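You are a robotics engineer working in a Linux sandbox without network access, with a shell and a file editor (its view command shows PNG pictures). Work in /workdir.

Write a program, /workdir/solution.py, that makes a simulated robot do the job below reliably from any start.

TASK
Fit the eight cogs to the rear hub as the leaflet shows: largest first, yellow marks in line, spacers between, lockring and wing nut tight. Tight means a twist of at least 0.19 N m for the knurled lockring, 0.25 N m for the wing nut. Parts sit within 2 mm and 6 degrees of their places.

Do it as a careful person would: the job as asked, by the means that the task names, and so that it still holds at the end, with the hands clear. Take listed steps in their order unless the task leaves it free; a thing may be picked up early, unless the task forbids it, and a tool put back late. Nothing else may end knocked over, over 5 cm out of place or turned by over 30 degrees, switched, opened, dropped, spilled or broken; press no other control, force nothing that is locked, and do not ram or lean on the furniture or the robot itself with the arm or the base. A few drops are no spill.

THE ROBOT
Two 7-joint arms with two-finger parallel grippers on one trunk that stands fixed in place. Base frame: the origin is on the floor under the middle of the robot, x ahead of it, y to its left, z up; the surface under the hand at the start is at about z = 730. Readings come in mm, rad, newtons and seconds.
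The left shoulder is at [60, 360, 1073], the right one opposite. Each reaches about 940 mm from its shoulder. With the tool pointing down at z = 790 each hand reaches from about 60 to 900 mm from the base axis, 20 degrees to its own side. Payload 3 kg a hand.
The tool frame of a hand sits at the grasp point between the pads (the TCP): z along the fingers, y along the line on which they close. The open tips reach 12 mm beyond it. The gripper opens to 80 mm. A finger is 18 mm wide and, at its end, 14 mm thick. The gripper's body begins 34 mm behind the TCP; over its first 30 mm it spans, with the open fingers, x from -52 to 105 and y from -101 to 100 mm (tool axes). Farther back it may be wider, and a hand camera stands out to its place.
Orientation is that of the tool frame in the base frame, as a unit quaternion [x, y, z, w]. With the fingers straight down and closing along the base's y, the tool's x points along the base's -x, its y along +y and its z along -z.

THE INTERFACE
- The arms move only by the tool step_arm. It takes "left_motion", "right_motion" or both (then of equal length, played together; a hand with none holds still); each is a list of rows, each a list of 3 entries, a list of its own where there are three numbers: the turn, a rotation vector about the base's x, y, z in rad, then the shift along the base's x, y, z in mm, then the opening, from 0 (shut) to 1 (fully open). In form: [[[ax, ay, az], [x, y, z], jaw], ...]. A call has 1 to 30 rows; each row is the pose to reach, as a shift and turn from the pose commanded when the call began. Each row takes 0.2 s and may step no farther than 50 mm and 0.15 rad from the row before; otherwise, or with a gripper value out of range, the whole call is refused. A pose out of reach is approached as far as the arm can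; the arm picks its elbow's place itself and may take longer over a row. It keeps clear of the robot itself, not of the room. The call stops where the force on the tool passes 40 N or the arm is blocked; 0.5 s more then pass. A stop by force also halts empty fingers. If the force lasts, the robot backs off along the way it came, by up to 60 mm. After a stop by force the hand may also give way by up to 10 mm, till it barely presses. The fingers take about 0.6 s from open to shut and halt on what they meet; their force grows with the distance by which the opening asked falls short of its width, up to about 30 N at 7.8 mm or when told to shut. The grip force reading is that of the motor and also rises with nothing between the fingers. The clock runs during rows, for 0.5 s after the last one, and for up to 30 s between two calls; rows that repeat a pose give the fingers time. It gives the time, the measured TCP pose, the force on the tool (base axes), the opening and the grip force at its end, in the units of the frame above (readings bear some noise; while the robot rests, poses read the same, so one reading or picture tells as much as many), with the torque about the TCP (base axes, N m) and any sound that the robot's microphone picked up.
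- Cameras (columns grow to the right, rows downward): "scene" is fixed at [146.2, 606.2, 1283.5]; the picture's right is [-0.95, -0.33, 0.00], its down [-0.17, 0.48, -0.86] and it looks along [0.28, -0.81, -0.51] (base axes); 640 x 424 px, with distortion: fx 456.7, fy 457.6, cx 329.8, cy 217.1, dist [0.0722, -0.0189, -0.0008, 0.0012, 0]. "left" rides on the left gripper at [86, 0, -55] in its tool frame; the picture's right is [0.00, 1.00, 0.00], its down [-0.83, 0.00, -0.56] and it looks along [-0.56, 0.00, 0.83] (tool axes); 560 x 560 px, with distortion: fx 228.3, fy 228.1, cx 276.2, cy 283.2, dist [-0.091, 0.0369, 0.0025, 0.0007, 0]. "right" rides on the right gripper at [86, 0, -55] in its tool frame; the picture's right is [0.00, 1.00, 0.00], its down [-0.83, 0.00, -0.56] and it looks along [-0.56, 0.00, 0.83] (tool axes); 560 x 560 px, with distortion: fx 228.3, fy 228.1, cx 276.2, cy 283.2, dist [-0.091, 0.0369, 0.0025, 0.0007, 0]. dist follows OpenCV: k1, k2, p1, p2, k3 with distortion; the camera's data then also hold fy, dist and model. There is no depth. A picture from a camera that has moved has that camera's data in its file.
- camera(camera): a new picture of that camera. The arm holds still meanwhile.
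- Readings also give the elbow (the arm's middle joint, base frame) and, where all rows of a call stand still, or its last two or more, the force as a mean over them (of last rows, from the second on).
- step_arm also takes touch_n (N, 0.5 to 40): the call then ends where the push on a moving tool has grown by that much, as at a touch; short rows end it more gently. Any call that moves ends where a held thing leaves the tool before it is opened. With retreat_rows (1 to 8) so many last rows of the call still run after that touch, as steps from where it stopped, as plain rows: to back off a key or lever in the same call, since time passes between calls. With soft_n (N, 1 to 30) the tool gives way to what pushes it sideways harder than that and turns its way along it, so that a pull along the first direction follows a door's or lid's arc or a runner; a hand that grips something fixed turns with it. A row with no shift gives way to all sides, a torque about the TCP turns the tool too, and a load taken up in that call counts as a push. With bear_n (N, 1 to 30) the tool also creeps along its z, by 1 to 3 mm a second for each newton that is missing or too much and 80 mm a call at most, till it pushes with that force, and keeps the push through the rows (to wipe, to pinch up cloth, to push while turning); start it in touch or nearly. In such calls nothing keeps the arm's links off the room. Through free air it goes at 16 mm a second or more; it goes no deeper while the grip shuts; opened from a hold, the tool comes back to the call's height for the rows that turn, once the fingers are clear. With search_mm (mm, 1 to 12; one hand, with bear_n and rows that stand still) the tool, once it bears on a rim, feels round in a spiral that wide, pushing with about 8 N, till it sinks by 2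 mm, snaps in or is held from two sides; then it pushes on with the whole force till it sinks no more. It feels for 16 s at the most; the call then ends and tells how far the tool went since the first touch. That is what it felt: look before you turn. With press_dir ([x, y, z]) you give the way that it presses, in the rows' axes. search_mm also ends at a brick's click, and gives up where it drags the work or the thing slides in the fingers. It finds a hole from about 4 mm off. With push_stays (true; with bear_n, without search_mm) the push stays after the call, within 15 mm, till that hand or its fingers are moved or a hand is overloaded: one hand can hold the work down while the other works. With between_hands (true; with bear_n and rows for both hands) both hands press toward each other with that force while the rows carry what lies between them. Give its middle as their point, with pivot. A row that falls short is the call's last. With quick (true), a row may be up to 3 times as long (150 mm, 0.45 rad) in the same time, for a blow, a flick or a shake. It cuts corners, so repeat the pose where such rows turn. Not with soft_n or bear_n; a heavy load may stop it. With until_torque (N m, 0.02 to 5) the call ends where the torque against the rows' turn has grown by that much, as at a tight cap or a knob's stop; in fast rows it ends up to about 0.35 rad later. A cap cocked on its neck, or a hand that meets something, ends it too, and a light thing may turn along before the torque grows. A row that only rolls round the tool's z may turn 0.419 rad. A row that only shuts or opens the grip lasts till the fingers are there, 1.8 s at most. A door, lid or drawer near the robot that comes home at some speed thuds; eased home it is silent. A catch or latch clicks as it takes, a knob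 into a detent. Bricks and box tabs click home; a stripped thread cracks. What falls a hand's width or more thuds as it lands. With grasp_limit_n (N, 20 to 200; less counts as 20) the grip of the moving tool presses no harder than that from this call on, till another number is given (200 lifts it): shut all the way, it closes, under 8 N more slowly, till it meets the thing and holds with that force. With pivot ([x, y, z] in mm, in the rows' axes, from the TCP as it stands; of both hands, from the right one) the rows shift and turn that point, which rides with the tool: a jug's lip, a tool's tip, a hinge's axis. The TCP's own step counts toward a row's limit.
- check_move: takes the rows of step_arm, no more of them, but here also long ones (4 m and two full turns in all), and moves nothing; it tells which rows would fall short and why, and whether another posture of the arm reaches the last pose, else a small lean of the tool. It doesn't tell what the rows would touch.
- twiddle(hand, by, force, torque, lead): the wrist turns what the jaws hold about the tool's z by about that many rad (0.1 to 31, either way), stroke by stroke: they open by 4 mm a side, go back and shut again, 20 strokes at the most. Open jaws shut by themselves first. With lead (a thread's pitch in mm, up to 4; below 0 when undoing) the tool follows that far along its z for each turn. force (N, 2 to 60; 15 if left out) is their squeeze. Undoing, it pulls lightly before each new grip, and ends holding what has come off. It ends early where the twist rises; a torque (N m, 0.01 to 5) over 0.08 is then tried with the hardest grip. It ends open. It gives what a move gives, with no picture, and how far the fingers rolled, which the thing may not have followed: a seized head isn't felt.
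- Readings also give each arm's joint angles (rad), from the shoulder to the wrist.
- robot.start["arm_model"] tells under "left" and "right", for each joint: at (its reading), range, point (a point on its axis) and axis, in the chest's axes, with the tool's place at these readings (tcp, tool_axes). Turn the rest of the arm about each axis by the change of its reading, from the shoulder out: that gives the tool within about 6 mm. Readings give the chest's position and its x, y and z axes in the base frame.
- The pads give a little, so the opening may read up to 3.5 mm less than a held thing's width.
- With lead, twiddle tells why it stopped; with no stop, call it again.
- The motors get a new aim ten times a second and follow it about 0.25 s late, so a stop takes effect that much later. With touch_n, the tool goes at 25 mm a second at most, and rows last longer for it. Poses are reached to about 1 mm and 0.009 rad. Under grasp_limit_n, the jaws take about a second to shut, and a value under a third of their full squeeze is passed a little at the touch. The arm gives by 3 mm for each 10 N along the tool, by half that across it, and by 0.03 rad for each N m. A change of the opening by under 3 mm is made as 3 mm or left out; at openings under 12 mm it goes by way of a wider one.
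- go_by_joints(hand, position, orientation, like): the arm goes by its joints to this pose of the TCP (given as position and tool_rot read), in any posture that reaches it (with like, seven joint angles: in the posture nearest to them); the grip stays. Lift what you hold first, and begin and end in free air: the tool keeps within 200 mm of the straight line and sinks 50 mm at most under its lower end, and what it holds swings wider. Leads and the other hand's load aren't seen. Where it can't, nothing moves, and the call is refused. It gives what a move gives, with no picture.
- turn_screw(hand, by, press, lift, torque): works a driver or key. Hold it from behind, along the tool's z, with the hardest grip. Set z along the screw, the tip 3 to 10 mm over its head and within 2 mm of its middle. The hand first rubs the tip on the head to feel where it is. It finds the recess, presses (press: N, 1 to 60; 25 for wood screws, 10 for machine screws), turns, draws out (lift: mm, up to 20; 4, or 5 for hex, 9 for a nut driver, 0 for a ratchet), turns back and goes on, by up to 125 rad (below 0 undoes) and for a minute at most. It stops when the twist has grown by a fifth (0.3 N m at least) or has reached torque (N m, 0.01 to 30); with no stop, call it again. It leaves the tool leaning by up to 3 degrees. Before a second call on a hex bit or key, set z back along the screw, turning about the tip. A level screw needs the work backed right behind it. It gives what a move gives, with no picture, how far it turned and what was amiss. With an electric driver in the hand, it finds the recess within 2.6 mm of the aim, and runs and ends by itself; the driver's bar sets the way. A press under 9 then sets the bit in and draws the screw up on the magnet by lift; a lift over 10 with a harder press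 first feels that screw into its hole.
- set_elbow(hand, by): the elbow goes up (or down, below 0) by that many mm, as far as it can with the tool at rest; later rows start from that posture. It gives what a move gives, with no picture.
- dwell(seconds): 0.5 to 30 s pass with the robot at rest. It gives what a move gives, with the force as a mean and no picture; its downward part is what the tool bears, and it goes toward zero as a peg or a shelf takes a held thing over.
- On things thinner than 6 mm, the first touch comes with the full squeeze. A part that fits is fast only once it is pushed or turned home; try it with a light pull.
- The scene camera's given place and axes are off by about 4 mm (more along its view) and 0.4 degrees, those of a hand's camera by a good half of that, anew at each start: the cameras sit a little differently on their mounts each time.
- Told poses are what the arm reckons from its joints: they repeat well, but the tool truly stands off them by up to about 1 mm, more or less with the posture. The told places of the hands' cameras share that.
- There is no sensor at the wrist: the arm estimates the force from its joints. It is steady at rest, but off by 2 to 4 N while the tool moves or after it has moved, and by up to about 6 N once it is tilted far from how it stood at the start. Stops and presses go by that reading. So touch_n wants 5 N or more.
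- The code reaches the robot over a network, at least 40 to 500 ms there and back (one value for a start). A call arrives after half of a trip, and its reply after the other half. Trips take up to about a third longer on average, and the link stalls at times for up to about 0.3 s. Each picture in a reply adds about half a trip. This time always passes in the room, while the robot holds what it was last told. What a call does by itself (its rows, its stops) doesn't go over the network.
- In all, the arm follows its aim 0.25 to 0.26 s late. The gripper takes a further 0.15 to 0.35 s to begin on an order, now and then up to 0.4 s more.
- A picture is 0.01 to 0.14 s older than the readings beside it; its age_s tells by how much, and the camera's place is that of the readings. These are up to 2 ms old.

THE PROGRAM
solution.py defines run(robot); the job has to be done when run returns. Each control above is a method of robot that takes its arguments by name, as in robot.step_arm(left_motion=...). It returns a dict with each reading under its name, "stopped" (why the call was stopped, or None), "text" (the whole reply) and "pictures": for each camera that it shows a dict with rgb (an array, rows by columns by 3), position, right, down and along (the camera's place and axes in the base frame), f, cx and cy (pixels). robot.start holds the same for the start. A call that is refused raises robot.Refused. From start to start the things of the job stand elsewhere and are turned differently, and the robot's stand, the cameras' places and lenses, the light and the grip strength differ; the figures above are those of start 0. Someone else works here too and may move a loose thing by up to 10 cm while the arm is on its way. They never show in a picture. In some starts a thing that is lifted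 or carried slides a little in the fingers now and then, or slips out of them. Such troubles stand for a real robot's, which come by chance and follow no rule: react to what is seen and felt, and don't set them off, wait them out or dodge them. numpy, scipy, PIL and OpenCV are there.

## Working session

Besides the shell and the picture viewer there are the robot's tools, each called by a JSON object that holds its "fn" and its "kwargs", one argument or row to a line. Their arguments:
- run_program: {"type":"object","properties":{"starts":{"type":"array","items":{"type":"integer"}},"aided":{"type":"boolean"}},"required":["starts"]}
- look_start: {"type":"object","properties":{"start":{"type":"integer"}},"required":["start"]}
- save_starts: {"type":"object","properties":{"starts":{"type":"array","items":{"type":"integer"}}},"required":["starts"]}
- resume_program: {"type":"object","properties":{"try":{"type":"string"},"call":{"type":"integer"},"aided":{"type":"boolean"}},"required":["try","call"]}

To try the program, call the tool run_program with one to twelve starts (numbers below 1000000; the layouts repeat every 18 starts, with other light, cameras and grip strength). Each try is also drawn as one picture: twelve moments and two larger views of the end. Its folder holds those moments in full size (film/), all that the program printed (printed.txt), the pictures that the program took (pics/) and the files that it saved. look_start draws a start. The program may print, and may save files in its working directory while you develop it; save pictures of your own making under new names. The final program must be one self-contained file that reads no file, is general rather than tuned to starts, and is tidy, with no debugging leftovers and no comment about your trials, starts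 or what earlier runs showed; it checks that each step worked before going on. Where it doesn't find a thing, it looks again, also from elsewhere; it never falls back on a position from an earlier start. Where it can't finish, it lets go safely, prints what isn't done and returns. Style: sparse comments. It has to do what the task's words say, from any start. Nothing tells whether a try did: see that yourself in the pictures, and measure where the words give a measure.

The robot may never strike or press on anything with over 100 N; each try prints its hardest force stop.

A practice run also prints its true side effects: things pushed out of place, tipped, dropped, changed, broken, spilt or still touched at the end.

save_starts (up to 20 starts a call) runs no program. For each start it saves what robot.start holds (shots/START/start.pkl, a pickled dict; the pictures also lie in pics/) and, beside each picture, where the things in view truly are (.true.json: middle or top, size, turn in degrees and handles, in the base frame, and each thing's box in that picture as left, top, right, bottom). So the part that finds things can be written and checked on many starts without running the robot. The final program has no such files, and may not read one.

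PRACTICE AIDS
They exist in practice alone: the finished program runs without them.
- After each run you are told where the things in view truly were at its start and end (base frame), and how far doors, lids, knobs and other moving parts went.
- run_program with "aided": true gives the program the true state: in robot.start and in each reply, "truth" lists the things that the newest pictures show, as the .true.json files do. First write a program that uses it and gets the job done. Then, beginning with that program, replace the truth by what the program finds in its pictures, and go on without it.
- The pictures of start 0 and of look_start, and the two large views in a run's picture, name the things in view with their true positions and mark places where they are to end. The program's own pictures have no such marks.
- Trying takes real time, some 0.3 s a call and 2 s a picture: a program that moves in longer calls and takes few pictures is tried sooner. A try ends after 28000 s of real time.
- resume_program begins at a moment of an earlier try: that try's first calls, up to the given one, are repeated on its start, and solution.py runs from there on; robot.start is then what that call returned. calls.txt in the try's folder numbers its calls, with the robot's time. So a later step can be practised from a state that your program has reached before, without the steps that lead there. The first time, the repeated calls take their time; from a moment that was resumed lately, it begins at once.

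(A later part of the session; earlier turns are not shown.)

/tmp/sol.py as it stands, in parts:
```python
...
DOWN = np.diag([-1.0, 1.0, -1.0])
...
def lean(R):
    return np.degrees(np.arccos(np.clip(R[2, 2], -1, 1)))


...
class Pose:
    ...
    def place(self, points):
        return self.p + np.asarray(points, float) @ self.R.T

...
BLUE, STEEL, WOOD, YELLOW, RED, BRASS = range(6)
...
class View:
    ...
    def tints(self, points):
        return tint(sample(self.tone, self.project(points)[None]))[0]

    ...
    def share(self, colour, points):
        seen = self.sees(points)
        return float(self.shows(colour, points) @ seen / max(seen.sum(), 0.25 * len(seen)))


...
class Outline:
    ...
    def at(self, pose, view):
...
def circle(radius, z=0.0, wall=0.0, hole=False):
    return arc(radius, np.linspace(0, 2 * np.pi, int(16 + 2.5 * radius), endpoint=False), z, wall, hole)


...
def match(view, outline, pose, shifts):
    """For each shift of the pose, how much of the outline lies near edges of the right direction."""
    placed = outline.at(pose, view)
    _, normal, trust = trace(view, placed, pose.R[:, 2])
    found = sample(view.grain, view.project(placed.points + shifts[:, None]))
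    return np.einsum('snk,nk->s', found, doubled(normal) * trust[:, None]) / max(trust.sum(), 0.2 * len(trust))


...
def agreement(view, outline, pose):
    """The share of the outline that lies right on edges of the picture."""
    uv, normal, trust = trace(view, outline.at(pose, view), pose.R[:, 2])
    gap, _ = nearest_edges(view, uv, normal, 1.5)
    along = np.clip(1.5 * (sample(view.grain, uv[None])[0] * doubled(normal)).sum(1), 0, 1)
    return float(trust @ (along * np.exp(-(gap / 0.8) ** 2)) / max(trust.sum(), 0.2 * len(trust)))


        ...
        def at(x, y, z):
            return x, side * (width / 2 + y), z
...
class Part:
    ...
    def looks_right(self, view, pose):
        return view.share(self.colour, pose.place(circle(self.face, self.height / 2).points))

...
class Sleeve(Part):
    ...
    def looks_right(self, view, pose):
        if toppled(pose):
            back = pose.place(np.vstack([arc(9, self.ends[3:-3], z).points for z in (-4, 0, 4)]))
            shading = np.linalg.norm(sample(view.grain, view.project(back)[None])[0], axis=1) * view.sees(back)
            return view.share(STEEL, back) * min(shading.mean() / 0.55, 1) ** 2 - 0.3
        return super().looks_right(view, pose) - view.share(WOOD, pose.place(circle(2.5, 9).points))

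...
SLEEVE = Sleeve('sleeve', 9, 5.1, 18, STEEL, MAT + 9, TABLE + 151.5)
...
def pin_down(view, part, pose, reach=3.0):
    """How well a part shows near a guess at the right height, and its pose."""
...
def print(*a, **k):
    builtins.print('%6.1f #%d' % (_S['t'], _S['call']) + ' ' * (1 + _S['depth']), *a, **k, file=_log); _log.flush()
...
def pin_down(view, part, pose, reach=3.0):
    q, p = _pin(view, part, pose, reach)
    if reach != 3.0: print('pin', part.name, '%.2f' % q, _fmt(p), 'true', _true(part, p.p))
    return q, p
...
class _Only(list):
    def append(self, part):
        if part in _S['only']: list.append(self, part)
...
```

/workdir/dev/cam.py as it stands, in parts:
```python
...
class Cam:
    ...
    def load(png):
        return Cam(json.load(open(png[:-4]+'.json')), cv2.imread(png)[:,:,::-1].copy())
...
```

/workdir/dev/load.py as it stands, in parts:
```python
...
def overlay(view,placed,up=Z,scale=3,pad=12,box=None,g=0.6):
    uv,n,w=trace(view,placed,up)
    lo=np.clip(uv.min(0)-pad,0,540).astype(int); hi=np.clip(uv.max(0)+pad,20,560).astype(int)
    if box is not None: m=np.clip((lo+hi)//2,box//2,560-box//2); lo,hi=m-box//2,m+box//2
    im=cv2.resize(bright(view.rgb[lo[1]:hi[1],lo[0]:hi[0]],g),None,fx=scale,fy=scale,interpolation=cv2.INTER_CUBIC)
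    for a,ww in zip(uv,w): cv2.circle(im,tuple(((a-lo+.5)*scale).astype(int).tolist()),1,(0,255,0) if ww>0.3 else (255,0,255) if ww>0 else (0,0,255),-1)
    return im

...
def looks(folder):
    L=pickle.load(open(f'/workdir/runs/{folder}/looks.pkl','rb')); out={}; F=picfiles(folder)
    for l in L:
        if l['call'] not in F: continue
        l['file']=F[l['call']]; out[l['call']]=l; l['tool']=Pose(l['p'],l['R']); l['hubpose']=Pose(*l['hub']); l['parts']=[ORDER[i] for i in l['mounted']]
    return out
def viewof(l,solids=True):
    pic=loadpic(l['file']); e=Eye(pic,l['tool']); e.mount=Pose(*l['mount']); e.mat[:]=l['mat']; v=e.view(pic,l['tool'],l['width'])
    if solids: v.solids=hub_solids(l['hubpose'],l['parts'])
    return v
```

{"fn": "run_program", "kwargs": {
  "starts": [37,38,41,44,47,48,50,51,53,39,42,52],
  "aided": true
}}

```text
start 37: the program ran to its end; ended at 205 s after 82 calls; force stops 0; side effects: none; picture: runs/027_start37/film.png
truly, at the start (base frame, mm): twenty-one tooth cog middle [445.0, 150.0, 762.0], turned -80.0 degrees; cog spacer middle [550.0, -190.0, 756.0], turned -90.0 degrees; nineteen tooth cog middle [340.0, 245.0, 762.0], turned -115.0 degrees; cog spacer middle [550.0, -270.0, 756.0], turned -90.0 degrees; seventeen tooth cog middle [560.0, 150.0, 762.0], turned -60.0 degrees; cog spacer middle [550.0, -350.0, 756.0], turned -90.0 degrees; sixteen tooth cog middle [560.0, 255.0, 762.0], turned -105.0 degrees; cog spacer middle [475.0, -230.0, 756.0], turned -90.0 degrees; fifteen tooth cog middle [332.0, 135.0, 762.0], turned -90.0 degrees; cog spacer middle [475.0, -310.0, 756.0], turned -90.0 degrees; fourteen tooth cog middle [445.0, 260.0, 762.0], turned -70.0 degrees; cog spacer middle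 [475.0, -390.0, 756.0], turned -90.0 degrees; thirteen tooth cog middle [560.0, 55.0, 762.0], turned -125.0 degrees; cog spacer middle [400.0, -190.0, 756.0], turned -90.0 degrees; twelve tooth cog middle [445.0, 47.0, 762.0], turned -75.0 degrees; axle sleeve middle [371.0, 99.0, 748.0], turned 41.0 degrees
truly, at the end (base frame, mm): twenty-one tooth cog middle [445.0, 150.0, 762.0], turned -80.0 degrees; cog spacer middle [550.0, -190.0, 756.0], turned -90.0 degrees; nineteen tooth cog middle [340.0, 245.0, 762.0], turned -115.0 degrees; cog spacer middle [550.0, -270.0, 756.0], turned -90.0 degrees; seventeen tooth cog middle [560.0, 150.0, 762.0], turned -60.0 degrees; cog spacer middle [550.0, -350.0, 756.0], turned -90.0 degrees; sixteen tooth cog middle [560.0, 255.0, 762.0], turned -105.0 degrees; cog spacer middle [475.0, -230.0, 756.0], turned -90.0 degrees; fifteen tooth cog middle [332.0, 135.0, 762.0], turned -90.0 degrees; cog spacer middle [475.0, -310.0, 756.0], turned -90.0 degrees; fourteen tooth cog middle [445.0, 260.0, 762.0], turned -70.0 degrees; cog spacer middle [475.0, -390.0, 756.0], turned -90.0 degrees; thirteen tooth cog middle [560.0, 55.0, 762.0], turned -125.0 degrees; cog spacer middle [400.0, -190.0, 756.0], turned -90.0 degrees; twelve tooth cog middle [445.0, 47.0, 762.0], turned -75.0 degrees; axle sleeve middle [371.0, 99.0, 748.0], turned 41.0 degrees

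start 38: the program ran to its end; ended at 177 s after 76 calls; force stops 0; side effects: none; picture: runs/027_start38/film.png
truly, at the start (base frame, mm): twenty-one tooth cog middle [445.0, 150.0, 762.0], turned -80.0 degrees; cog spacer middle [550.0, -190.0, 756.0], turned -90.0 degrees; nineteen tooth cog middle [340.0, 245.0, 762.0], turned -115.0 degrees; cog spacer middle [550.0, -270.0, 756.0], turned -90.0 degrees; seventeen tooth cog middle [560.0, 150.0, 762.0], turned -60.0 degrees; cog spacer middle [550.0, -350.0, 756.0], turned -90.0 degrees; sixteen tooth cog middle [560.0, 255.0, 762.0], turned -105.0 degrees; cog spacer middle [475.0, -230.0, 756.0], turned -90.0 degrees; fifteen tooth cog middle [332.0, 135.0, 762.0], turned -90.0 degrees; cog spacer middle [475.0, -310.0, 756.0], turned -90.0 degrees; fourteen tooth cog middle [445.0, 260.0, 762.0], turned -70.0 degrees; cog spacer middle [475.0, -390.0, 756.0], turned -90.0 degrees; thirteen tooth cog middle [560.0, 55.0, 762.0], turned -125.0 degrees; cog spacer middle [400.0, -190.0, 756.0], turned -90.0 degrees; twelve tooth cog middle [445.0, 47.0, 762.0], turned -75.0 degrees; axle sleeve middle [420.0, 200.0, 748.0], turned -85.0 degrees
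truly, at the end (base frame, mm): twenty-one tooth cog middle [445.0, 150.0, 762.0], turned -80.0 degrees; cog spacer middle [550.0, -190.0, 756.0], turned -90.0 degrees; nineteen tooth cog middle [340.0, 245.0, 762.0], turned -115.0 degrees; cog spacer middle [550.0, -270.0, 756.0], turned -90.0 degrees; seventeen tooth cog middle [560.0, 150.0, 762.0], turned -60.0 degrees; cog spacer middle [550.0, -350.0, 756.0], turned -90.0 degrees; sixteen tooth cog middle [560.0, 255.0, 762.0], turned -105.0 degrees; cog spacer middle [475.0, -230.0, 756.0], turned -90.0 degrees; fifteen tooth cog middle [332.0, 135.0, 762.0], turned -90.0 degrees; cog spacer middle [475.0, -310.0, 756.0], turned -90.0 degrees; fourteen tooth cog middle [445.0, 260.0, 762.0], turned -70.0 degrees; cog spacer middle [475.0, -390.0, 756.0], turned -90.0 degrees; thirteen tooth cog middle [560.0, 55.0, 762.0], turned -125.0 degrees; cog spacer middle [400.0, -190.0, 756.0], turned -90.0 degrees; twelve tooth cog middle [445.0, 47.0, 762.0], turned -75.0 degrees; axle sleeve middle [420.0, 200.0, 748.0], turned -85.0 degrees

start 41: the program ran to its end; ended at 326 s after 180 calls; force stops 0; side effects: none; picture: runs/027_start41/film.png
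truly, at the start (base frame, mm): twenty-one tooth cog middle [445.0, 50.0, 762.0], turned -80.0 degrees; cog spacer middle [550.0, -290.0, 756.0], turned -90.0 degrees; nineteen tooth cog middle [340.0, 145.0, 762.0], turned -115.0 degrees; cog spacer middle [550.0, -370.0, 756.0], turned -90.0 degrees; seventeen tooth cog middle [560.0, 50.0, 762.0], turned -60.0 degrees; cog spacer middle [550.0, -450.0, 756.0], turned -90.0 degrees; sixteen tooth cog middle [560.0, 155.0, 762.0], turned -105.0 degrees; cog spacer middle [475.0, -330.0, 756.0], turned -90.0 degrees; fifteen tooth cog middle [332.0, 35.0, 762.0], turned -90.0 degrees; cog spacer middle [475.0, -410.0, 756.0], turned -90.0 degrees; fourteen tooth cog middle [445.0, 160.0, 762.0], turned -70.0 degrees; cog spacer middle [475.0, -490.0, 756.0], turned -90.0 degrees; thirteen tooth cog middle [560.0, -45.0, 762.0], turned -125.0 degrees; cog spacer middle [400.0, -290.0, 756.0], turned -90.0 degrees; twelve tooth cog middle [445.0, -53.0, 762.0], turned -75.0 degrees; axle sleeve middle [578.0, -242.0, 748.0], turned 41.0 degrees
truly, at the end (base frame, mm): twenty-one tooth cog middle [445.0, 50.0, 762.0], turned -80.0 degrees; cog spacer middle [550.0, -290.0, 756.0], turned -90.0 degrees; nineteen tooth cog middle [340.0, 145.0, 762.0], turned -115.0 degrees; cog spacer middle [550.0, -370.0, 756.0], turned -90.0 degrees; seventeen tooth cog middle [560.0, 50.0, 762.0], turned -60.0 degrees; cog spacer middle [550.0, -450.0, 756.0], turned -90.0 degrees; sixteen tooth cog middle [560.0, 155.0, 762.0], turned -105.0 degrees; cog spacer middle [475.0, -330.0, 756.0], turned -90.0 degrees; fifteen tooth cog middle [332.0, 35.0, 762.0], turned -90.0 degrees; cog spacer middle [475.0, -410.0, 756.0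], turned -90.0 degrees; fourteen tooth cog middle [445.0, 160.0, 762.0], turned -70.0 degrees; cog spacer middle [475.0, -490.0, 756.0], turned -90.0 degrees; thirteen tooth cog middle [560.0, -45.0, 762.0], turned -125.0 degrees; cog spacer middle [400.0, -290.0, 756.0], turned -90.0 degrees; twelve tooth cog middle [445.0, -53.0, 762.0], turned -75.0 degrees; axle sleeve middle [578.0, -242.0, 748.0], turned 41.0 degrees

start 44: the program ran to its end; ended at 305 s after 177 calls; force stops 0; side effects: none; picture: runs/027_start44/film.png
truly, at the start (base frame, mm): twenty-one tooth cog middle [445.0, 150.0, 762.0], turned -80.0 degrees; cog spacer middle [550.0, -190.0, 756.0], turned -90.0 degrees; nineteen tooth cog middle [340.0, 245.0, 762.0], turned -115.0 degrees; cog spacer middle [550.0, -270.0, 756.0], turned -90.0 degrees; seventeen tooth cog middle [560.0, 150.0, 762.0], turned -60.0 degrees; cog spacer middle [550.0, -350.0, 756.0], turned -90.0 degrees; sixteen tooth cog middle [560.0, 255.0, 762.0], turned -105.0 degrees; cog spacer middle [475.0, -230.0, 756.0], turned -90.0 degrees; fifteen tooth cog middle [332.0, 135.0, 762.0], turned -90.0 degrees; cog spacer middle [475.0, -310.0, 756.0], turned -90.0 degrees; fourteen tooth cog middle [445.0, 260.0, 762.0], turned -70.0 degrees; cog spacer middle [475.0, -390.0, 756.0], turned -90.0 degrees; thirteen tooth cog middle [560.0, 55.0, 762.0], turned -125.0 degrees; cog spacer middle [400.0, -190.0, 756.0], turned -90.0 degrees; twelve tooth cog middle [445.0, 47.0, 762.0], turned -75.0 degrees; axle sleeve middle [491.0, 113.0, 748.0], turned -179.0 degrees
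truly, at the end (base frame, mm): twenty-one tooth cog middle [445.0, 150.0, 762.0], turned -80.0 degrees; cog spacer middle [550.0, -190.0, 756.0], turned -90.0 degrees; nineteen tooth cog middle [340.0, 245.0, 762.0], turned -115.0 degrees; cog spacer middle [550.0, -270.0, 756.0], turned -90.0 degrees; seventeen tooth cog middle [560.0, 150.0, 762.0], turned -60.0 degrees; cog spacer middle [550.0, -350.0, 756.0], turned -90.0 degrees; sixteen tooth cog middle [560.0, 255.0, 762.0], turned -105.0 degrees; cog spacer middle [475.0, -230.0, 756.0], turned -90.0 degrees; fifteen tooth cog middle [332.0, 135.0, 762.0], turned -90.0 degrees; cog spacer middle [475.0, -310.0, 756.0], turned -90.0 degrees; fourteen tooth cog middle [445.0, 260.0, 762.0], turned -70.0 degrees; cog spacer middle [475.0, -390.0, 756.0], turned -90.0 degrees; thirteen tooth cog middle [560.0, 55.0, 762.0], turned -125.0 degrees; cog spacer middle [400.0, -190.0, 756.0], turned -90.0 degrees; twelve tooth cog middle [445.0, 47.0, 762.0], turned -75.0 degrees; axle sleeve middle [491.0, 113.0, 748.0], turned -179.0 degrees

start 47: the program ran to its end; ended at 244 s after 119 calls; force stops 0; side effects: none; picture: runs/027_start47/film.png
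truly, at the start (base frame, mm): twenty-one tooth cog middle [445.0, 150.0, 762.0], turned -80.0 degrees; cog spacer middle [550.0, -190.0, 756.0], turned -90.0 degrees; nineteen tooth cog middle [340.0, 245.0, 762.0], turned -115.0 degrees; cog spacer middle [550.0, -270.0, 756.0], turned -90.0 degrees; seventeen tooth cog middle [560.0, 150.0, 762.0], turned -60.0 degrees; cog spacer middle [550.0, -350.0, 756.0], turned -90.0 degrees; sixteen tooth cog middle [560.0, 255.0, 762.0], turned -105.0 degrees; cog spacer middle [475.0, -230.0, 756.0], turned -90.0 degrees; fifteen tooth cog middle [332.0, 135.0, 762.0], turned -90.0 degrees; cog spacer middle [475.0, -310.0, 756.0], turned -90.0 degrees; fourteen tooth cog middle [445.0, 260.0, 762.0], turned -70.0 degrees; cog spacer middle [475.0, -390.0, 756.0], turned -90.0 degrees; thirteen tooth cog middle [560.0, 55.0, 762.0], turned -125.0 degrees; cog spacer middle [400.0, -190.0, 756.0], turned -90.0 degrees; twelve tooth cog middle [445.0, 47.0, 762.0], turned -75.0 degrees; axle sleeve middle [485.0, 240.0, 748.0], turned -100.0 degrees
truly, at the end (base frame, mm): twenty-one tooth cog middle [480.0, -65.0, 835.0], turned -90.0 degrees; nineteen tooth cog middle [480.0, -65.0, 840.0], turned -90.0 degrees; cog spacer middle [550.0, -270.0, 756.0], turned -90.0 degrees; seventeen tooth cog middle [560.0, 150.0, 762.0], turned -60.0 degrees; cog spacer middle [550.0, -350.0, 756.0], turned -90.0 degrees; sixteen tooth cog middle [560.0, 255.0, 762.0], turned -105.0 degrees; cog spacer middle [474.0, -232.0, 756.0], turned -90.0 degrees; fifteen tooth cog middle [332.0, 135.0, 762.0], turned -90.0 degrees; cog spacer middle [475.0, -310.0, 756.0], turned -90.0 degrees; fourteen tooth cog middle [445.0,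 260.0, 762.0], turned -70.0 degrees; cog spacer middle [475.0, -390.0, 756.0], turned -90.0 degrees; thirteen tooth cog middle [560.0, 55.0, 762.0], turned -125.0 degrees; cog spacer middle [400.0, -190.0, 756.0], turned -90.0 degrees; twelve tooth cog middle [445.0, 47.0, 762.0], turned -75.0 degrees; axle sleeve middle [485.0, 240.0, 748.0], turned -100.0 degrees; axle washer middle [340.0, -125.0, 752.0], turned -90.0 degrees

start 48: the program ran to its end; ended at 228 s after 119 calls; force stops 0; side effects: none; picture: runs/027_start48/film.png
truly, at the start (base frame, mm): twenty-one tooth cog middle [445.0, 150.0, 762.0], turned -80.0 degrees; cog spacer middle [550.0, -190.0, 756.0], turned -90.0 degrees; nineteen tooth cog middle [340.0, 245.0, 762.0], turned -115.0 degrees; cog spacer middle [550.0, -270.0, 756.0], turned -90.0 degrees; seventeen tooth cog middle [560.0, 150.0, 762.0], turned -60.0 degrees; cog spacer middle [550.0, -350.0, 756.0], turned -90.0 degrees; sixteen tooth cog middle [560.0, 255.0, 762.0], turned -105.0 degrees; cog spacer middle [475.0, -230.0, 756.0], turned -90.0 degrees; fifteen tooth cog middle [332.0, 135.0, 762.0], turned -90.0 degrees; cog spacer middle [475.0, -310.0, 756.0], turned -90.0 degrees; fourteen tooth cog middle [445.0, 260.0, 762.0], turned -70.0 degrees; cog spacer middle [475.0, -390.0, 756.0], turned -90.0 degrees; thirteen tooth cog middle [560.0, 55.0, 762.0], turned -125.0 degrees; cog spacer middle [400.0, -190.0, 756.0], turned -90.0 degrees; twelve tooth cog middle [445.0, 47.0, 762.0], turned -75.0 degrees; axle sleeve middle [516.0, 124.0, 748.0], turned 135.0 degrees
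truly, at the end (base frame, mm): twenty-one tooth cog middle [480.0, -65.0, 835.0], turned -90.0 degrees; nineteen tooth cog middle [480.0, -65.0, 840.0], turned -90.0 degrees; cog spacer middle [550.0, -270.0, 756.0], turned -90.0 degrees; seventeen tooth cog middle [560.0, 150.0, 762.0], turned -60.0 degrees; cog spacer middle [550.0, -350.0, 756.0], turned -90.0 degrees; sixteen tooth cog middle [560.0, 255.0, 762.0], turned -105.0 degrees; cog spacer middle [475.0, -232.0, 756.0], turned -90.0 degrees; fifteen tooth cog middle [332.0, 135.0, 762.0], turned -90.0 degrees; cog spacer middle [475.0, -310.0, 756.0], turned -90.0 degrees; fourteen tooth cog middle [445.0, 260.0, 762.0], turned -70.0 degrees; cog spacer middle [475.0, -390.0, 756.0], turned -90.0 degrees; thirteen tooth cog middle [560.0, 55.0, 762.0], turned -125.0 degrees; cog spacer middle [400.0, -190.0, 756.0], turned -90.0 degrees; twelve tooth cog middle [445.0, 47.0, 762.0], turned -75.0 degrees; axle sleeve middle [516.0, 124.0, 748.0], turned 135.0 degrees; axle washer middle [340.0, -125.0, 752.0], turned -90.0 degrees

start 50: the program ran to its end; ended at 220 s after 118 calls; force stops 0; side effects: none; picture: runs/027_start50/film.png
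truly, at the start (base frame, mm): twenty-one tooth cog middle [445.0, 200.0, 762.0], turned -80.0 degrees; cog spacer middle [550.0, -140.0, 756.0], turned -90.0 degrees; nineteen tooth cog middle [340.0, 295.0, 762.0], turned -115.0 degrees; cog spacer middle [550.0, -220.0, 756.0], turned -90.0 degrees; seventeen tooth cog middle [560.0, 200.0, 762.0], turned -60.0 degrees; cog spacer middle [550.0, -300.0, 756.0], turned -90.0 degrees; sixteen tooth cog middle [560.0, 305.0, 762.0], turned -105.0 degrees; cog spacer middle [475.0, -180.0, 756.0], turned -90.0 degrees; fifteen tooth cog middle [332.0, 185.0, 762.0], turned -90.0 degrees; cog spacer middle [475.0, -260.0, 756.0], turned -90.0 degrees; fourteen tooth cog middle [445.0, 310.0, 762.0], turned -70.0 degrees; cog spacer middle [475.0, -340.0, 756.0], turned -90.0 degrees; thirteen tooth cog middle [560.0, 105.0, 762.0], turned -125.0 degrees; cog spacer middle [400.0, -140.0, 756.0], turned -90.0 degrees; twelve tooth cog middle [445.0, 97.0, 762.0], turned -75.0 degrees; axle sleeve middle [376.0, 255.0, 748.0], turned 104.0 degrees
truly, at the end (base frame, mm): twenty-one tooth cog middle [480.0, -15.0, 835.0], turned -90.0 degrees; nineteen tooth cog middle [480.0, -15.0, 840.0], turned -90.0 degrees; cog spacer middle [550.0, -220.0, 756.0], turned -90.0 degrees; seventeen tooth cog middle [560.0, 200.0, 762.0], turned -60.0 degrees; cog spacer middle [550.0, -300.0, 756.0], turned -90.0 degrees; sixteen tooth cog middle [560.0, 305.0, 762.0], turned -105.0 degrees; cog spacer middle [475.0, -182.0, 756.0], turned -90.0 degrees; fifteen tooth cog middle [332.0, 185.0, 762.0], turned -90.0 degrees; cog spacer middle [475.0, -260.0, 756.0], turned -90.0 degrees; fourteen tooth cog middle [445.0,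 310.0, 762.0], turned -70.0 degrees; cog spacer middle [475.0, -340.0, 756.0], turned -90.0 degrees; thirteen tooth cog middle [560.0, 105.0, 762.0], turned -125.0 degrees; cog spacer middle [400.0, -140.0, 756.0], turned -90.0 degrees; twelve tooth cog middle [445.0, 97.0, 762.0], turned -75.0 degrees; axle sleeve middle [376.0, 255.0, 748.0], turned 104.0 degrees; axle washer middle [340.0, -75.0, 752.0], turned -90.0 degrees

start 51: the program ran to its end; ended at 235 s after 129 calls; force stops 0; side effects: none; picture: runs/027_start51/film.png
truly, at the start (base frame, mm): twenty-one tooth cog middle [445.0, 150.0, 762.0], turned -80.0 degrees; cog spacer middle [550.0, -190.0, 756.0], turned -90.0 degrees; nineteen tooth cog middle [340.0, 245.0, 762.0], turned -115.0 degrees; cog spacer middle [550.0, -270.0, 756.0], turned -90.0 degrees; seventeen tooth cog middle [560.0, 150.0, 762.0], turned -60.0 degrees; cog spacer middle [550.0, -350.0, 756.0], turned -90.0 degrees; sixteen tooth cog middle [560.0, 255.0, 762.0], turned -105.0 degrees; cog spacer middle [475.0, -230.0, 756.0], turned -90.0 degrees; fifteen tooth cog middle [332.0, 135.0, 762.0], turned -90.0 degrees; cog spacer middle [475.0, -310.0, 756.0], turned -90.0 degrees; fourteen tooth cog middle [445.0, 260.0, 762.0], turned -70.0 degrees; cog spacer middle [475.0, -390.0, 756.0], turned -90.0 degrees; thirteen tooth cog middle [560.0, 55.0, 762.0], turned -125.0 degrees; cog spacer middle [400.0, -190.0, 756.0], turned -90.0 degrees; twelve tooth cog middle [445.0, 47.0, 762.0], turned -75.0 degrees; axle sleeve middle [395.0, -386.0, 748.0], turned -176.0 degrees
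truly, at the end (base frame, mm): twenty-one tooth cog middle [480.0, -65.0, 835.0], turned -90.0 degrees; nineteen tooth cog middle [480.0, -65.0, 840.0], turned -90.0 degrees; cog spacer middle [550.0, -270.0, 756.0], turned -90.0 degrees; seventeen tooth cog middle [560.0, 150.0, 762.0], turned -60.0 degrees; cog spacer middle [550.0, -350.0, 756.0], turned -90.0 degrees; sixteen tooth cog middle [560.0, 255.0, 762.0], turned -105.0 degrees; cog spacer middle [475.0, -232.0, 756.0], turned -90.0 degrees; fifteen tooth cog middle [332.0, 135.0, 762.0], turned -90.0 degrees; cog spacer middle [475.0, -310.0, 756.0], turned -90.0 degrees; fourteen tooth cog middle [445.0, 260.0, 762.0], turned -70.0 degrees; cog spacer middle [475.0, -390.0, 756.0], turned -90.0 degrees; thirteen tooth cog middle [560.0, 55.0, 762.0], turned -125.0 degrees; cog spacer middle [400.0, -190.0, 756.0], turned -90.0 degrees; twelve tooth cog middle [445.0, 47.0, 762.0], turned -75.0 degrees; axle sleeve middle [395.0, -386.0, 748.0], turned -176.0 degrees; axle washer middle [340.0, -125.0, 752.0], turned -90.0 degrees

start 53: the program ran to its end; ended at 234 s after 126 calls; force stops 0; side effects: none; picture: runs/027_start53/film.png
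truly, at the start (base frame, mm): twenty-one tooth cog middle [495.0, 50.0, 762.0], turned -80.0 degrees; cog spacer middle [600.0, -290.0, 756.0], turned -90.0 degrees; nineteen tooth cog middle [390.0, 145.0, 762.0], turned -115.0 degrees; cog spacer middle [600.0, -370.0, 756.0], turned -90.0 degrees; seventeen tooth cog middle [610.0, 50.0, 762.0], turned -60.0 degrees; cog spacer middle [600.0, -450.0, 756.0], turned -90.0 degrees; sixteen tooth cog middle [610.0, 155.0, 762.0], turned -105.0 degrees; cog spacer middle [525.0, -330.0, 756.0], turned -90.0 degrees; fifteen tooth cog middle [382.0, 35.0, 762.0], turned -90.0 degrees; cog spacer middle [525.0, -410.0, 756.0], turned -90.0 degrees; fourteen tooth cog middle [495.0, 160.0, 762.0], turned -70.0 degrees; cog spacer middle [525.0, -490.0, 756.0], turned -90.0 degrees; thirteen tooth cog middle [610.0, -45.0, 762.0], turned -125.0 degrees; cog spacer middle [450.0, -290.0, 756.0], turned -90.0 degrees; twelve tooth cog middle [495.0, -53.0, 762.0], turned -75.0 degrees; axle sleeve middle [348.0, 88.0, 748.0], turned -49.0 degrees
truly, at the end (base frame, mm): twenty-one tooth cog middle [530.0, -165.0, 835.0], turned -90.0 degrees; nineteen tooth cog middle [530.0, -165.0, 840.0], turned -90.0 degrees; cog spacer middle [600.0, -370.0, 756.0], turned -90.0 degrees; seventeen tooth cog middle [610.0, 50.0, 762.0], turned -60.0 degrees; cog spacer middle [600.0, -450.0, 756.0], turned -90.0 degrees; sixteen tooth cog middle [610.0, 155.0, 762.0], turned -105.0 degrees; cog spacer middle [525.0, -332.0, 756.0], turned -90.0 degrees; fifteen tooth cog middle [382.0, 35.0, 762.0], turned -90.0 degrees; cog spacer middle [525.0, -410.0, 756.0], turned -90.0 degrees; fourteen tooth cog middle [495.0, 160.0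, 762.0], turned -70.0 degrees; cog spacer middle [525.0, -490.0, 756.0], turned -90.0 degrees; thirteen tooth cog middle [610.0, -45.0, 762.0], turned -125.0 degrees; cog spacer middle [450.0, -290.0, 756.0], turned -90.0 degrees; twelve tooth cog middle [495.0, -53.0, 762.0], turned -75.0 degrees; axle sleeve middle [348.0, 88.0, 748.0], turned -49.0 degrees; axle washer middle [390.0, -225.0, 752.0], turned -90.0 degrees

start 39: the program ran to its end; ended at 215 s after 118 calls; force stops 0; side effects: none; picture: runs/027_start39/film.png
truly, at the start (base frame, mm): twenty-one tooth cog middle [495.0, 200.0, 762.0], turned -80.0 degrees; cog spacer middle [600.0, -140.0, 756.0], turned -90.0 degrees; nineteen tooth cog middle [390.0, 295.0, 762.0], turned -115.0 degrees; cog spacer middle [600.0, -220.0, 756.0], turned -90.0 degrees; seventeen tooth cog middle [610.0, 200.0, 762.0], turned -60.0 degrees; cog spacer middle [600.0, -300.0, 756.0], turned -90.0 degrees; sixteen tooth cog middle [610.0, 305.0, 762.0], turned -105.0 degrees; cog spacer middle [525.0, -180.0, 756.0], turned -90.0 degrees; fifteen tooth cog middle [382.0, 185.0, 762.0], turned -90.0 degrees; cog spacer middle [525.0, -260.0, 756.0], turned -90.0 degrees; fourteen tooth cog middle [495.0, 310.0, 762.0], turned -70.0 degrees; cog spacer middle [525.0, -340.0, 756.0], turned -90.0 degrees; thirteen tooth cog middle [610.0, 105.0, 762.0], turned -125.0 degrees; cog spacer middle [450.0, -140.0, 756.0], turned -90.0 degrees; twelve tooth cog middle [495.0, 97.0, 762.0], turned -75.0 degrees; axle sleeve middle [653.0, -27.0, 748.0], turned 110.0 degrees
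truly, at the end (base frame, mm): twenty-one tooth cog middle [530.0, -15.0, 835.0], turned -90.0 degrees; nineteen tooth cog middle [530.0, -15.0, 840.0], turned -90.0 degrees; cog spacer middle [600.0, -220.0, 756.0], turned -90.0 degrees; seventeen tooth cog middle [610.0, 200.0, 762.0], turned -60.0 degrees; cog spacer middle [600.0, -300.0, 756.0], turned -90.0 degrees; sixteen tooth cog middle [610.0, 305.0, 762.0], turned -105.0 degrees; cog spacer middle [525.0, -182.0, 756.0], turned -90.0 degrees; fifteen tooth cog middle [382.0, 185.0, 762.0], turned -90.0 degrees; cog spacer middle [525.0, -260.0, 756.0], turned -90.0 degrees; fourteen tooth cog middle [495.0, 310.0, 762.0], turned -70.0 degrees; cog spacer middle [525.0, -340.0, 756.0], turned -90.0 degrees; thirteen tooth cog middle [610.0, 105.0, 762.0], turned -125.0 degrees; cog spacer middle [450.0, -140.0, 756.0], turned -90.0 degrees; twelve tooth cog middle [495.0, 97.0, 762.0], turned -75.0 degrees; axle sleeve middle [653.0, -27.0, 748.0], turned 110.0 degrees; axle washer middle [390.0, -75.0, 752.0], turned -90.0 degrees

start 42: the program ran to its end; ended at 237 s after 118 calls; force stops 0; side effects: none; picture: runs/027_start42/film.png
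truly, at the start (base frame, mm): twenty-one tooth cog middle [545.0, 100.0, 762.0], turned -80.0 degrees; cog spacer middle [650.0, -240.0, 756.0], turned -90.0 degrees; nineteen tooth cog middle [440.0, 195.0, 762.0], turned -115.0 degrees; cog spacer middle [650.0, -320.0, 756.0], turned -90.0 degrees; seventeen tooth cog middle [660.0, 100.0, 762.0], turned -60.0 degrees; cog spacer middle [650.0, -400.0, 756.0], turned -90.0 degrees; sixteen tooth cog middle [660.0, 205.0, 762.0], turned -105.0 degrees; cog spacer middle [575.0, -280.0, 756.0], turned -90.0 degrees; fifteen tooth cog middle [432.0, 85.0, 762.0], turned -90.0 degrees; cog spacer middle [575.0, -360.0, 756.0], turned -90.0 degrees; fourteen tooth cog middle [545.0, 210.0, 762.0], turned -70.0 degrees; cog spacer middle [575.0, -440.0, 756.0], turned -90.0 degrees; thirteen tooth cog middle [660.0, 5.0, 762.0], turned -125.0 degrees; cog spacer middle [500.0, -240.0, 756.0], turned -90.0 degrees; twelve tooth cog middle [545.0, -3.0, 762.0], turned -75.0 degrees; axle sleeve middle [695.0, -82.0, 748.0], turned -22.0 degrees
truly, at the end (base frame, mm): twenty-one tooth cog middle [580.0, -115.0, 835.0], turned -90.0 degrees; nineteen tooth cog middle [580.0, -115.0, 840.0], turned -90.0 degrees; cog spacer middle [650.0, -320.0, 756.0], turned -90.0 degrees; seventeen tooth cog middle [660.0, 100.0, 762.0], turned -60.0 degrees; cog spacer middle [650.0, -400.0, 756.0], turned -90.0 degrees; sixteen tooth cog middle [660.0, 205.0, 762.0], turned -105.0 degrees; cog spacer middle [575.0, -282.0, 756.0], turned -90.0 degrees; fifteen tooth cog middle [432.0, 85.0, 762.0], turned -90.0 degrees; cog spacer middle [575.0, -360.0, 756.0], turned -90.0 degrees; fourteen tooth cog middle [545.0, 210.0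, 762.0], turned -70.0 degrees; cog spacer middle [575.0, -440.0, 756.0], turned -90.0 degrees; thirteen tooth cog middle [660.0, 5.0, 762.0], turned -125.0 degrees; cog spacer middle [500.0, -240.0, 756.0], turned -90.0 degrees; twelve tooth cog middle [545.0, -3.0, 762.0], turned -75.0 degrees; axle sleeve middle [695.0, -82.0, 748.0], turned -22.0 degrees; axle washer middle [440.0, -175.0, 752.0], turned -90.0 degrees

start 52: the program ran to its end; ended at 227 s after 119 calls; force stops 0; side effects: none; picture: runs/027_start52/film.png
truly, at the start (base frame, mm): twenty-one tooth cog middle [545.0, 150.0, 762.0], turned -80.0 degrees; cog spacer middle [650.0, -190.0, 756.0], turned -90.0 degrees; nineteen tooth cog middle [440.0, 245.0, 762.0], turned -115.0 degrees; cog spacer middle [650.0, -270.0, 756.0], turned -90.0 degrees; seventeen tooth cog middle [660.0, 150.0, 762.0], turned -60.0 degrees; cog spacer middle [650.0, -350.0, 756.0], turned -90.0 degrees; sixteen tooth cog middle [660.0, 255.0, 762.0], turned -105.0 degrees; cog spacer middle [575.0, -230.0, 756.0], turned -90.0 degrees; fifteen tooth cog middle [432.0, 135.0, 762.0], turned -90.0 degrees; cog spacer middle [575.0, -310.0, 756.0], turned -90.0 degrees; fourteen tooth cog middle [545.0, 260.0, 762.0], turned -70.0 degrees; cog spacer middle [575.0, -390.0, 756.0], turned -90.0 degrees; thirteen tooth cog middle [660.0, 55.0, 762.0], turned -125.0 degrees; cog spacer middle [500.0, -190.0, 756.0], turned -90.0 degrees; twelve tooth cog middle [545.0, 47.0, 762.0], turned -75.0 degrees; axle sleeve middle [542.0, 93.0, 748.0], turned -55.0 degrees
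truly, at the end (base frame, mm): twenty-one tooth cog middle [580.0, -65.0, 835.0], turned -91.0 degrees; nineteen tooth cog middle [580.0, -65.0, 840.0], turned -90.0 degrees; cog spacer middle [650.0, -270.0, 756.0], turned -90.0 degrees; seventeen tooth cog middle [660.0, 150.0, 762.0], turned -60.0 degrees; cog spacer middle [650.0, -350.0, 756.0], turned -90.0 degrees; sixteen tooth cog middle [660.0, 255.0, 762.0], turned -105.0 degrees; cog spacer middle [575.0, -232.0, 756.0], turned -90.0 degrees; fifteen tooth cog middle [432.0, 135.0, 762.0], turned -90.0 degrees; cog spacer middle [575.0, -310.0, 756.0], turned -90.0 degrees; fourteen tooth cog middle [545.0, 260.0, 762.0], turned -70.0 degrees; cog spacer middle [575.0, -390.0, 756.0], turned -90.0 degrees; thirteen tooth cog middle [660.0, 55.0, 762.0], turned -125.0 degrees; cog spacer middle [500.0, -190.0, 756.0], turned -90.0 degrees; twelve tooth cog middle [545.0, 47.0, 762.0], turned -75.0 degrees; axle sleeve middle [542.0, 93.0, 748.0], turned -55.0 degrees; axle washer middle [440.0, -125.0, 752.0], turned -90.0 degrees
```

```bash
cd /workdir; dev/sm 027; for d in runs/027*; do echo $d $(grep -h -E "=====|real" $d/log.txt | awk '{printf "%s/%s ", $1, $NF}'); done
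```

```text
027_start37 lockring:.71/7.1 lockring:.68/1.1 tw -.03 .32 .38 .12 .33 n12 END 204.7s
027_start38 lockring:.67/1.1 tw -.02 .34 .36 .22 .37 n12 END 177.2s
027_start39 21T:.70/22.8(858.0,-90,t9) 21T:.67/0.2(835.0,-90) s1:.60/1.4(837.0) 19T:.69/0.5(840.0,-90) END 215.4s
027_start41 
  [108.0 #58 ! approach it was not found] 
  [160.1 #86 ! approach it was not found] 
  [209.0 #114 ! approach it was not found] 
  [259.1 #142 ! approach it was not found] 
  [309.0 #170 ! approach it was not found] 
  [317.1 #174 Not fitted (the sleeve kept failing): 21-tooth cog, spacer 1, 19-tooth cog, spacer 2, 17-tooth cog, spacer 3, ] END 325.4s
027_start42 21T:.86/11.9(847.0,-90,t9) 21T:.76/-0.7(835.0,-90) s1:.70/1.5(837.0) 19T:.70/0.2(840.0,-90) END 236.5s
027_start44 
  [99.7 #55 ! approach it was not found] 
  [149.3 #83 ! approach it was not found] 
  [195.1 #111 ! approach it was not found] 
  [242.3 #139 ! approach it was not found] 
  [289.9 #167 ! approach it was not found] 
  [297.2 #171 Not fitted (the sleeve kept failing): 21-tooth cog, spacer 1, 19-tooth cog, spacer 2, 17-tooth cog, spacer 3, ] END 305.1s
027_start47 21T:.71/10.6(845.0,-90,t9) 21T:.74/-0.1(835.0,-90) s1:.67/2.2(837.0) 19T:.65/0.6(840.0,-90) END 243.5s
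027_start48 21T:.83/11.1(846.0,-91,t9) 21T:.78/-0.5(835.0,-90) s1:.65/0.4(837.0) 19T:.67/0.0(840.0,-90) END 228.4s
027_start50 21T:.74/13.1(849.0,-90,t9) 21T:.64/-0.1(835.0,-90) s1:.71/1.0(837.0) 19T:.70/0.2(840.0,-90) END 219.9s
027_start51 21T:.76/20.0(855.0,-90,t9) 21T:.75/-0.3(835.0,-90) s1:.68/2.7(837.0) 19T:.67/0.2(840.0,-90) END 234.8s
027_start52 21T:.82/11.8(847.0,-90,t9) 21T:.75/-1.0(835.0,-90) s1:.68/0.3(837.0) 19T:.62/0.4(840.0,-90) END 226.7s
027_start53 21T:.85/11.0(847.0,-90,t9) 21T:.70/-0.1(835.0,-90) s1:.70/0.6(837.0) 19T:.73/0.1(840.0,-90) END 234.4s
runs/027_start37 23.3/42 204.7/427
runs/027_start38 22.3/39 177.2/390
runs/027_start39 18.8/51 124.2/273 166.6/393 215.4/482
runs/027_start41 20.3/38 325.4/420
runs/027_start42 19.2/46 128.2/252 168.5/337 236.5/512
runs/027_start44 20.5/43 305.1/399
runs/027_start47 23.1/46 142.1/274 182.5/366 243.5/464
runs/027_start48 19.0/48 125.0/270 171.8/389 228.4/523
runs/027_start50 21.2/50 126.3/244 164.6/331 219.9/425
runs/027_start51 42.4/80 144.2/255 181.5/340 234.8/431
runs/027_start52 20.5/41 123.2/232 172.7/365 226.7/466
runs/027_start53 33.2/63 131.5/253 179.5/395 234.4/499
```

```bash
cd /workdir && for s in 41 44 51 53; do echo == $s; dev/lg 027_start$s 0 32 400 | grep -v "^ *[0-9.]* #[0-9]* \. " | grep -E "take_stock|pin|search|!" | cut -c1-420 | head -8; done; python3 - <<'E'
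import json,glob
for n in range(18):
    for f in sorted(glob.glob(f'/workdir/shots/{n}/pics/*.true.json')):
        d=json.load(open(f)); d=d if isinstance(d,list) else d.get('things',d)
        t=[t for t in d if 'sleeve' in t['name']]
        if t: print(n,t[0]['centre'],t[0].get('tilt'),t[0].get('size')); break
E
```

```text
== 41
 20.3 #14 > take_stock [v,v,v,v] [[200,800],[-620,480]] [21-tooth cog,spacer 1,19-tooth cog,spacer 2,17-tooth cog,spacer 3]
 20.3 #14 < take_stock None 21g:0.86(445 50 762) sp1:0.81(475 -410 757) 19g:0.71(341 145 762) sp2:0.80(551 -370 757) 17g:0.82(560 50 762) sp3:0.74(550 -290 757) 16g:0.86(560 155 762) sp4:0.77(475 -331 757) 15g:0.66(334 33 762) sp5:0.80(399 -290 757) 14g:0.85(445 160 762) sp6:0.77(475 -490 757) 13g:0.84(561 -45 762) sp7:0.77(551 -450 757) 12g:0.85(446 -54 762) log:0.78(360 -47 746) sle:0.86(578 -24
 20.3 #14 > search []
 20.3 #14 < search None
 32.4 #17 pin sleeve 0.15 P(578.2 -241.2 748.0 y-0.0 l0.0) true [([578.0, -242.0, 748.0], 41.0, 0)]
 32.4 #17 > take_stock [v] [[457,697],[-362,-122]] [sleeve]
 32.4 #17 < take_stock None 
 32.4 #17 > search [sleeve]
== 44
 20.5 #15 > take_stock [v,v,v,v] [[200,800],[-620,480]] [21-tooth cog,spacer 1,19-tooth cog,spacer 2,17-tooth cog,spacer 3]
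 20.5 #15 < take_stock None 21g:0.85(445 149 762) sp1:0.74(399 -191 757) 19g:0.78(340 244 762) sp2:0.72(550 -350 756) 17g:0.83(560 150 762) sp3:0.73(550 -269 756) 16g:0.86(560 255 762) sp4:0.68(475 -231 757) 15g:0.77(332 134 762) sp5:0.74(474 -310 757) 14g:0.85(445 260 762) sp6:0.71(550 -189 756) 13g:0.84(560 54 762) sp7:0.67(475 -391 757) 12g:0.85(445 46 762) log:0.84(340 34 746) sle:0.90(491 112
 20.5 #15 > search []
 20.5 #15 < search None
 31.6 #18 pin sleeve 0.15 P(491.1 113.0 748.0 y0.0 l0.0) true [([491.0, 113.0, 748.0], -179.0, 0)]
 31.6 #18 > take_stock [v] [[370,610],[-7,232]] [sleeve]
 31.6 #18 < take_stock None 
 31.6 #18 > search [sleeve]
== 51
 20.6 #15 > take_stock [v,v,v,v] [[200,800],[-620,480]] [21-tooth cog,spacer 1,19-tooth cog,spacer 2,17-tooth cog,spacer 3]
 20.6 #15 < take_stock None 21g:0.81(447 149 762) sp1:0.80(474 -311 757) 19g:0.72(342 244 762) sp2:0.80(399 -191 757) 17g:0.68(562 150 762) sp3:0.79(549 -270 757) 16g:0.75(562 255 762) sp4:0.77(549 -350 757) 15g:0.68(333 134 762) sp5:0.76(550 -190 757) 14g:0.78(447 259 762) sp6:0.75(474 -231 757) 13g:0.70(562 55 762) sp7:0.74(473 -391 757) 12g:0.76(446 46 762) log:0.68(328 30 746) war:0.65(393 -38
 20.6 #15 > search [sleeve]
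 30.0 #18 > take_stock [v] [[376,676],[68,368]] [sleeve]
 30.0 #18 < take_stock None 
 36.9 #22 > take_stock [v] [[208,508],[69,369]] [sleeve]
 36.9 #22 < take_stock None 
 42.4 #25 > take_stock [v] [[375,675],[-121,178]] [sleeve]
== 53
 18.5 #14 > take_stock [v,v,v,v] [[200,800],[-620,480]] [21-tooth cog,spacer 1,19-tooth cog,spacer 2,17-tooth cog,spacer 3]
 18.5 #14 < take_stock None 21g:0.86(496 50 762) sp1:0.72(524 -410 757) 19g:0.73(390 144 762) sp2:0.76(600 -449 756) 17g:0.82(611 50 762) sp3:0.74(450 -290 757) 16g:0.84(610 155 762) sp4:0.73(601 -290 757) 15g:0.75(383 34 762) sp5:0.71(524 -490 757) 14g:0.84(495 160 762) sp6:0.75(600 -369 757) 13g:0.81(611 -45 762) sp7:0.71(525 -331 757) 12g:0.83(496 -53 762) log:0.78(391 -66 746) war:0.60(390 -22
 18.5 #14 > search [sleeve]
 27.3 #17 > take_stock [v] [[421,721],[-30,269]] [sleeve]
 27.3 #17 < take_stock None 
 33.2 #21 > take_stock [v] [[256,556],[-30,269]] [sleeve]
 33.2 #21 < take_stock None sle:0.85(349 88 748)
 33.2 #21 < search None
0 [309.0, -126.0, 748.0] 0 [18.0, 18.0, 18.0]
1 [371.0, 99.0, 748.0] 0 [18.0, 18.0, 18.0]
2 [420.0, 200.0, 748.0] 0 [18.0, 18.0, 18.0]
3 [653.0, -27.0, 748.0] 0 [18.0, 18.0, 18.0]
4 [265.0, -247.0, 739.0] 90 [18.0, 18.0, 18.0]
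5 [578.0, -242.0, 748.0] 0 [18.0, 18.0, 18.0]
6 [695.0, -82.0, 748.0] 0 [18.0, 18.0, 18.0]
7 [658.0, -40.0, 748.0] 0 [18.0, 18.0, 18.0]
8 [491.0, 113.0, 748.0] 0 [18.0, 18.0, 18.0]
9 [318.0, -201.0, 748.0] 0 [18.0, 18.0, 18.0]
10 [559.0, -31.0, 748.0] 0 [18.0, 18.0, 18.0]
11 [485.0, 240.0, 748.0] 0 [18.0, 18.0, 18.0]
12 [516.0, 124.0, 748.0] 0 [18.0, 18.0, 18.0]
13 [383.0, -237.0, 748.0] 0 [18.0, 18.0, 18.0]
14 [376.0, 255.0, 748.0] 0 [18.0, 18.0, 18.0]
15 [395.0, -386.0, 748.0] 0 [18.0, 18.0, 18.0]
16 [542.0, 93.0, 748.0] 0 [18.0, 18.0, 18.0]
17 [348.0, 88.0, 748.0] 0 [18.0, 18.0, 18.0]
```

```bash
cd /workdir && cat > /tmp/s1.py <<'E'
exec(open('/workdir/dev/load.py').read())
ims=[]
for f,c,p in(('027_start41',17,(578,-242,748)),('027_start44',18,(491,113,748))):
    l=looks(f)[c]; v=viewof(l); P=Pose(p)
    q,P=pin_down(v,SLEEVE,P,4)
    e=SLEEVE.outline
    print(q,agreement(v,e,P),match(v,e,P,np.zeros((1,3))),SLEEVE.looks_right(v,P),v.share(STEEL,P.place(circle(7,9).points)),v.share(WOOD,P.place(circle(2.5,9).points)),v.mat)
    print((v.tints(P.place(circle(7,9).points))-v.mat).mean(0),(v.tints(P.place(circle(2.5,9).points))-v.mat).mean(0), lean(l['tool'].R@DOWN))
    ims.append(overlay(v,e.at(P,v),box=200,scale=3))
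cv2.imwrite('/tmp/a.png',np.hstack(ims)[:,:,::-1])
E
python3 /tmp/s1.py; grep -h "take_stock None 21" runs/027_start5[13]/log.txt | sed 's/.*12g/12g/'; grep -A12 "search .sleeve" runs/027_start51/log.txt | grep "take_stock None"
```

```text
0.14974654163902978 0.6606253124862852 [0.84] 0.0 1.0 1.0 [-0.25  0.04]
[0.4 0. ] [0.86 0.29] 20.124115629723278
0.1528928869713782 0.6839378060343836 [0.84] 0.0 1.0 1.0 [-0.26  0.04]
[0.43 0.09] [0.87 0.29] 0.11455572777014901
  30.0 #18    < take_stock None cpu 2.4 
  36.9 #22    < take_stock None cpu 1.9 
```

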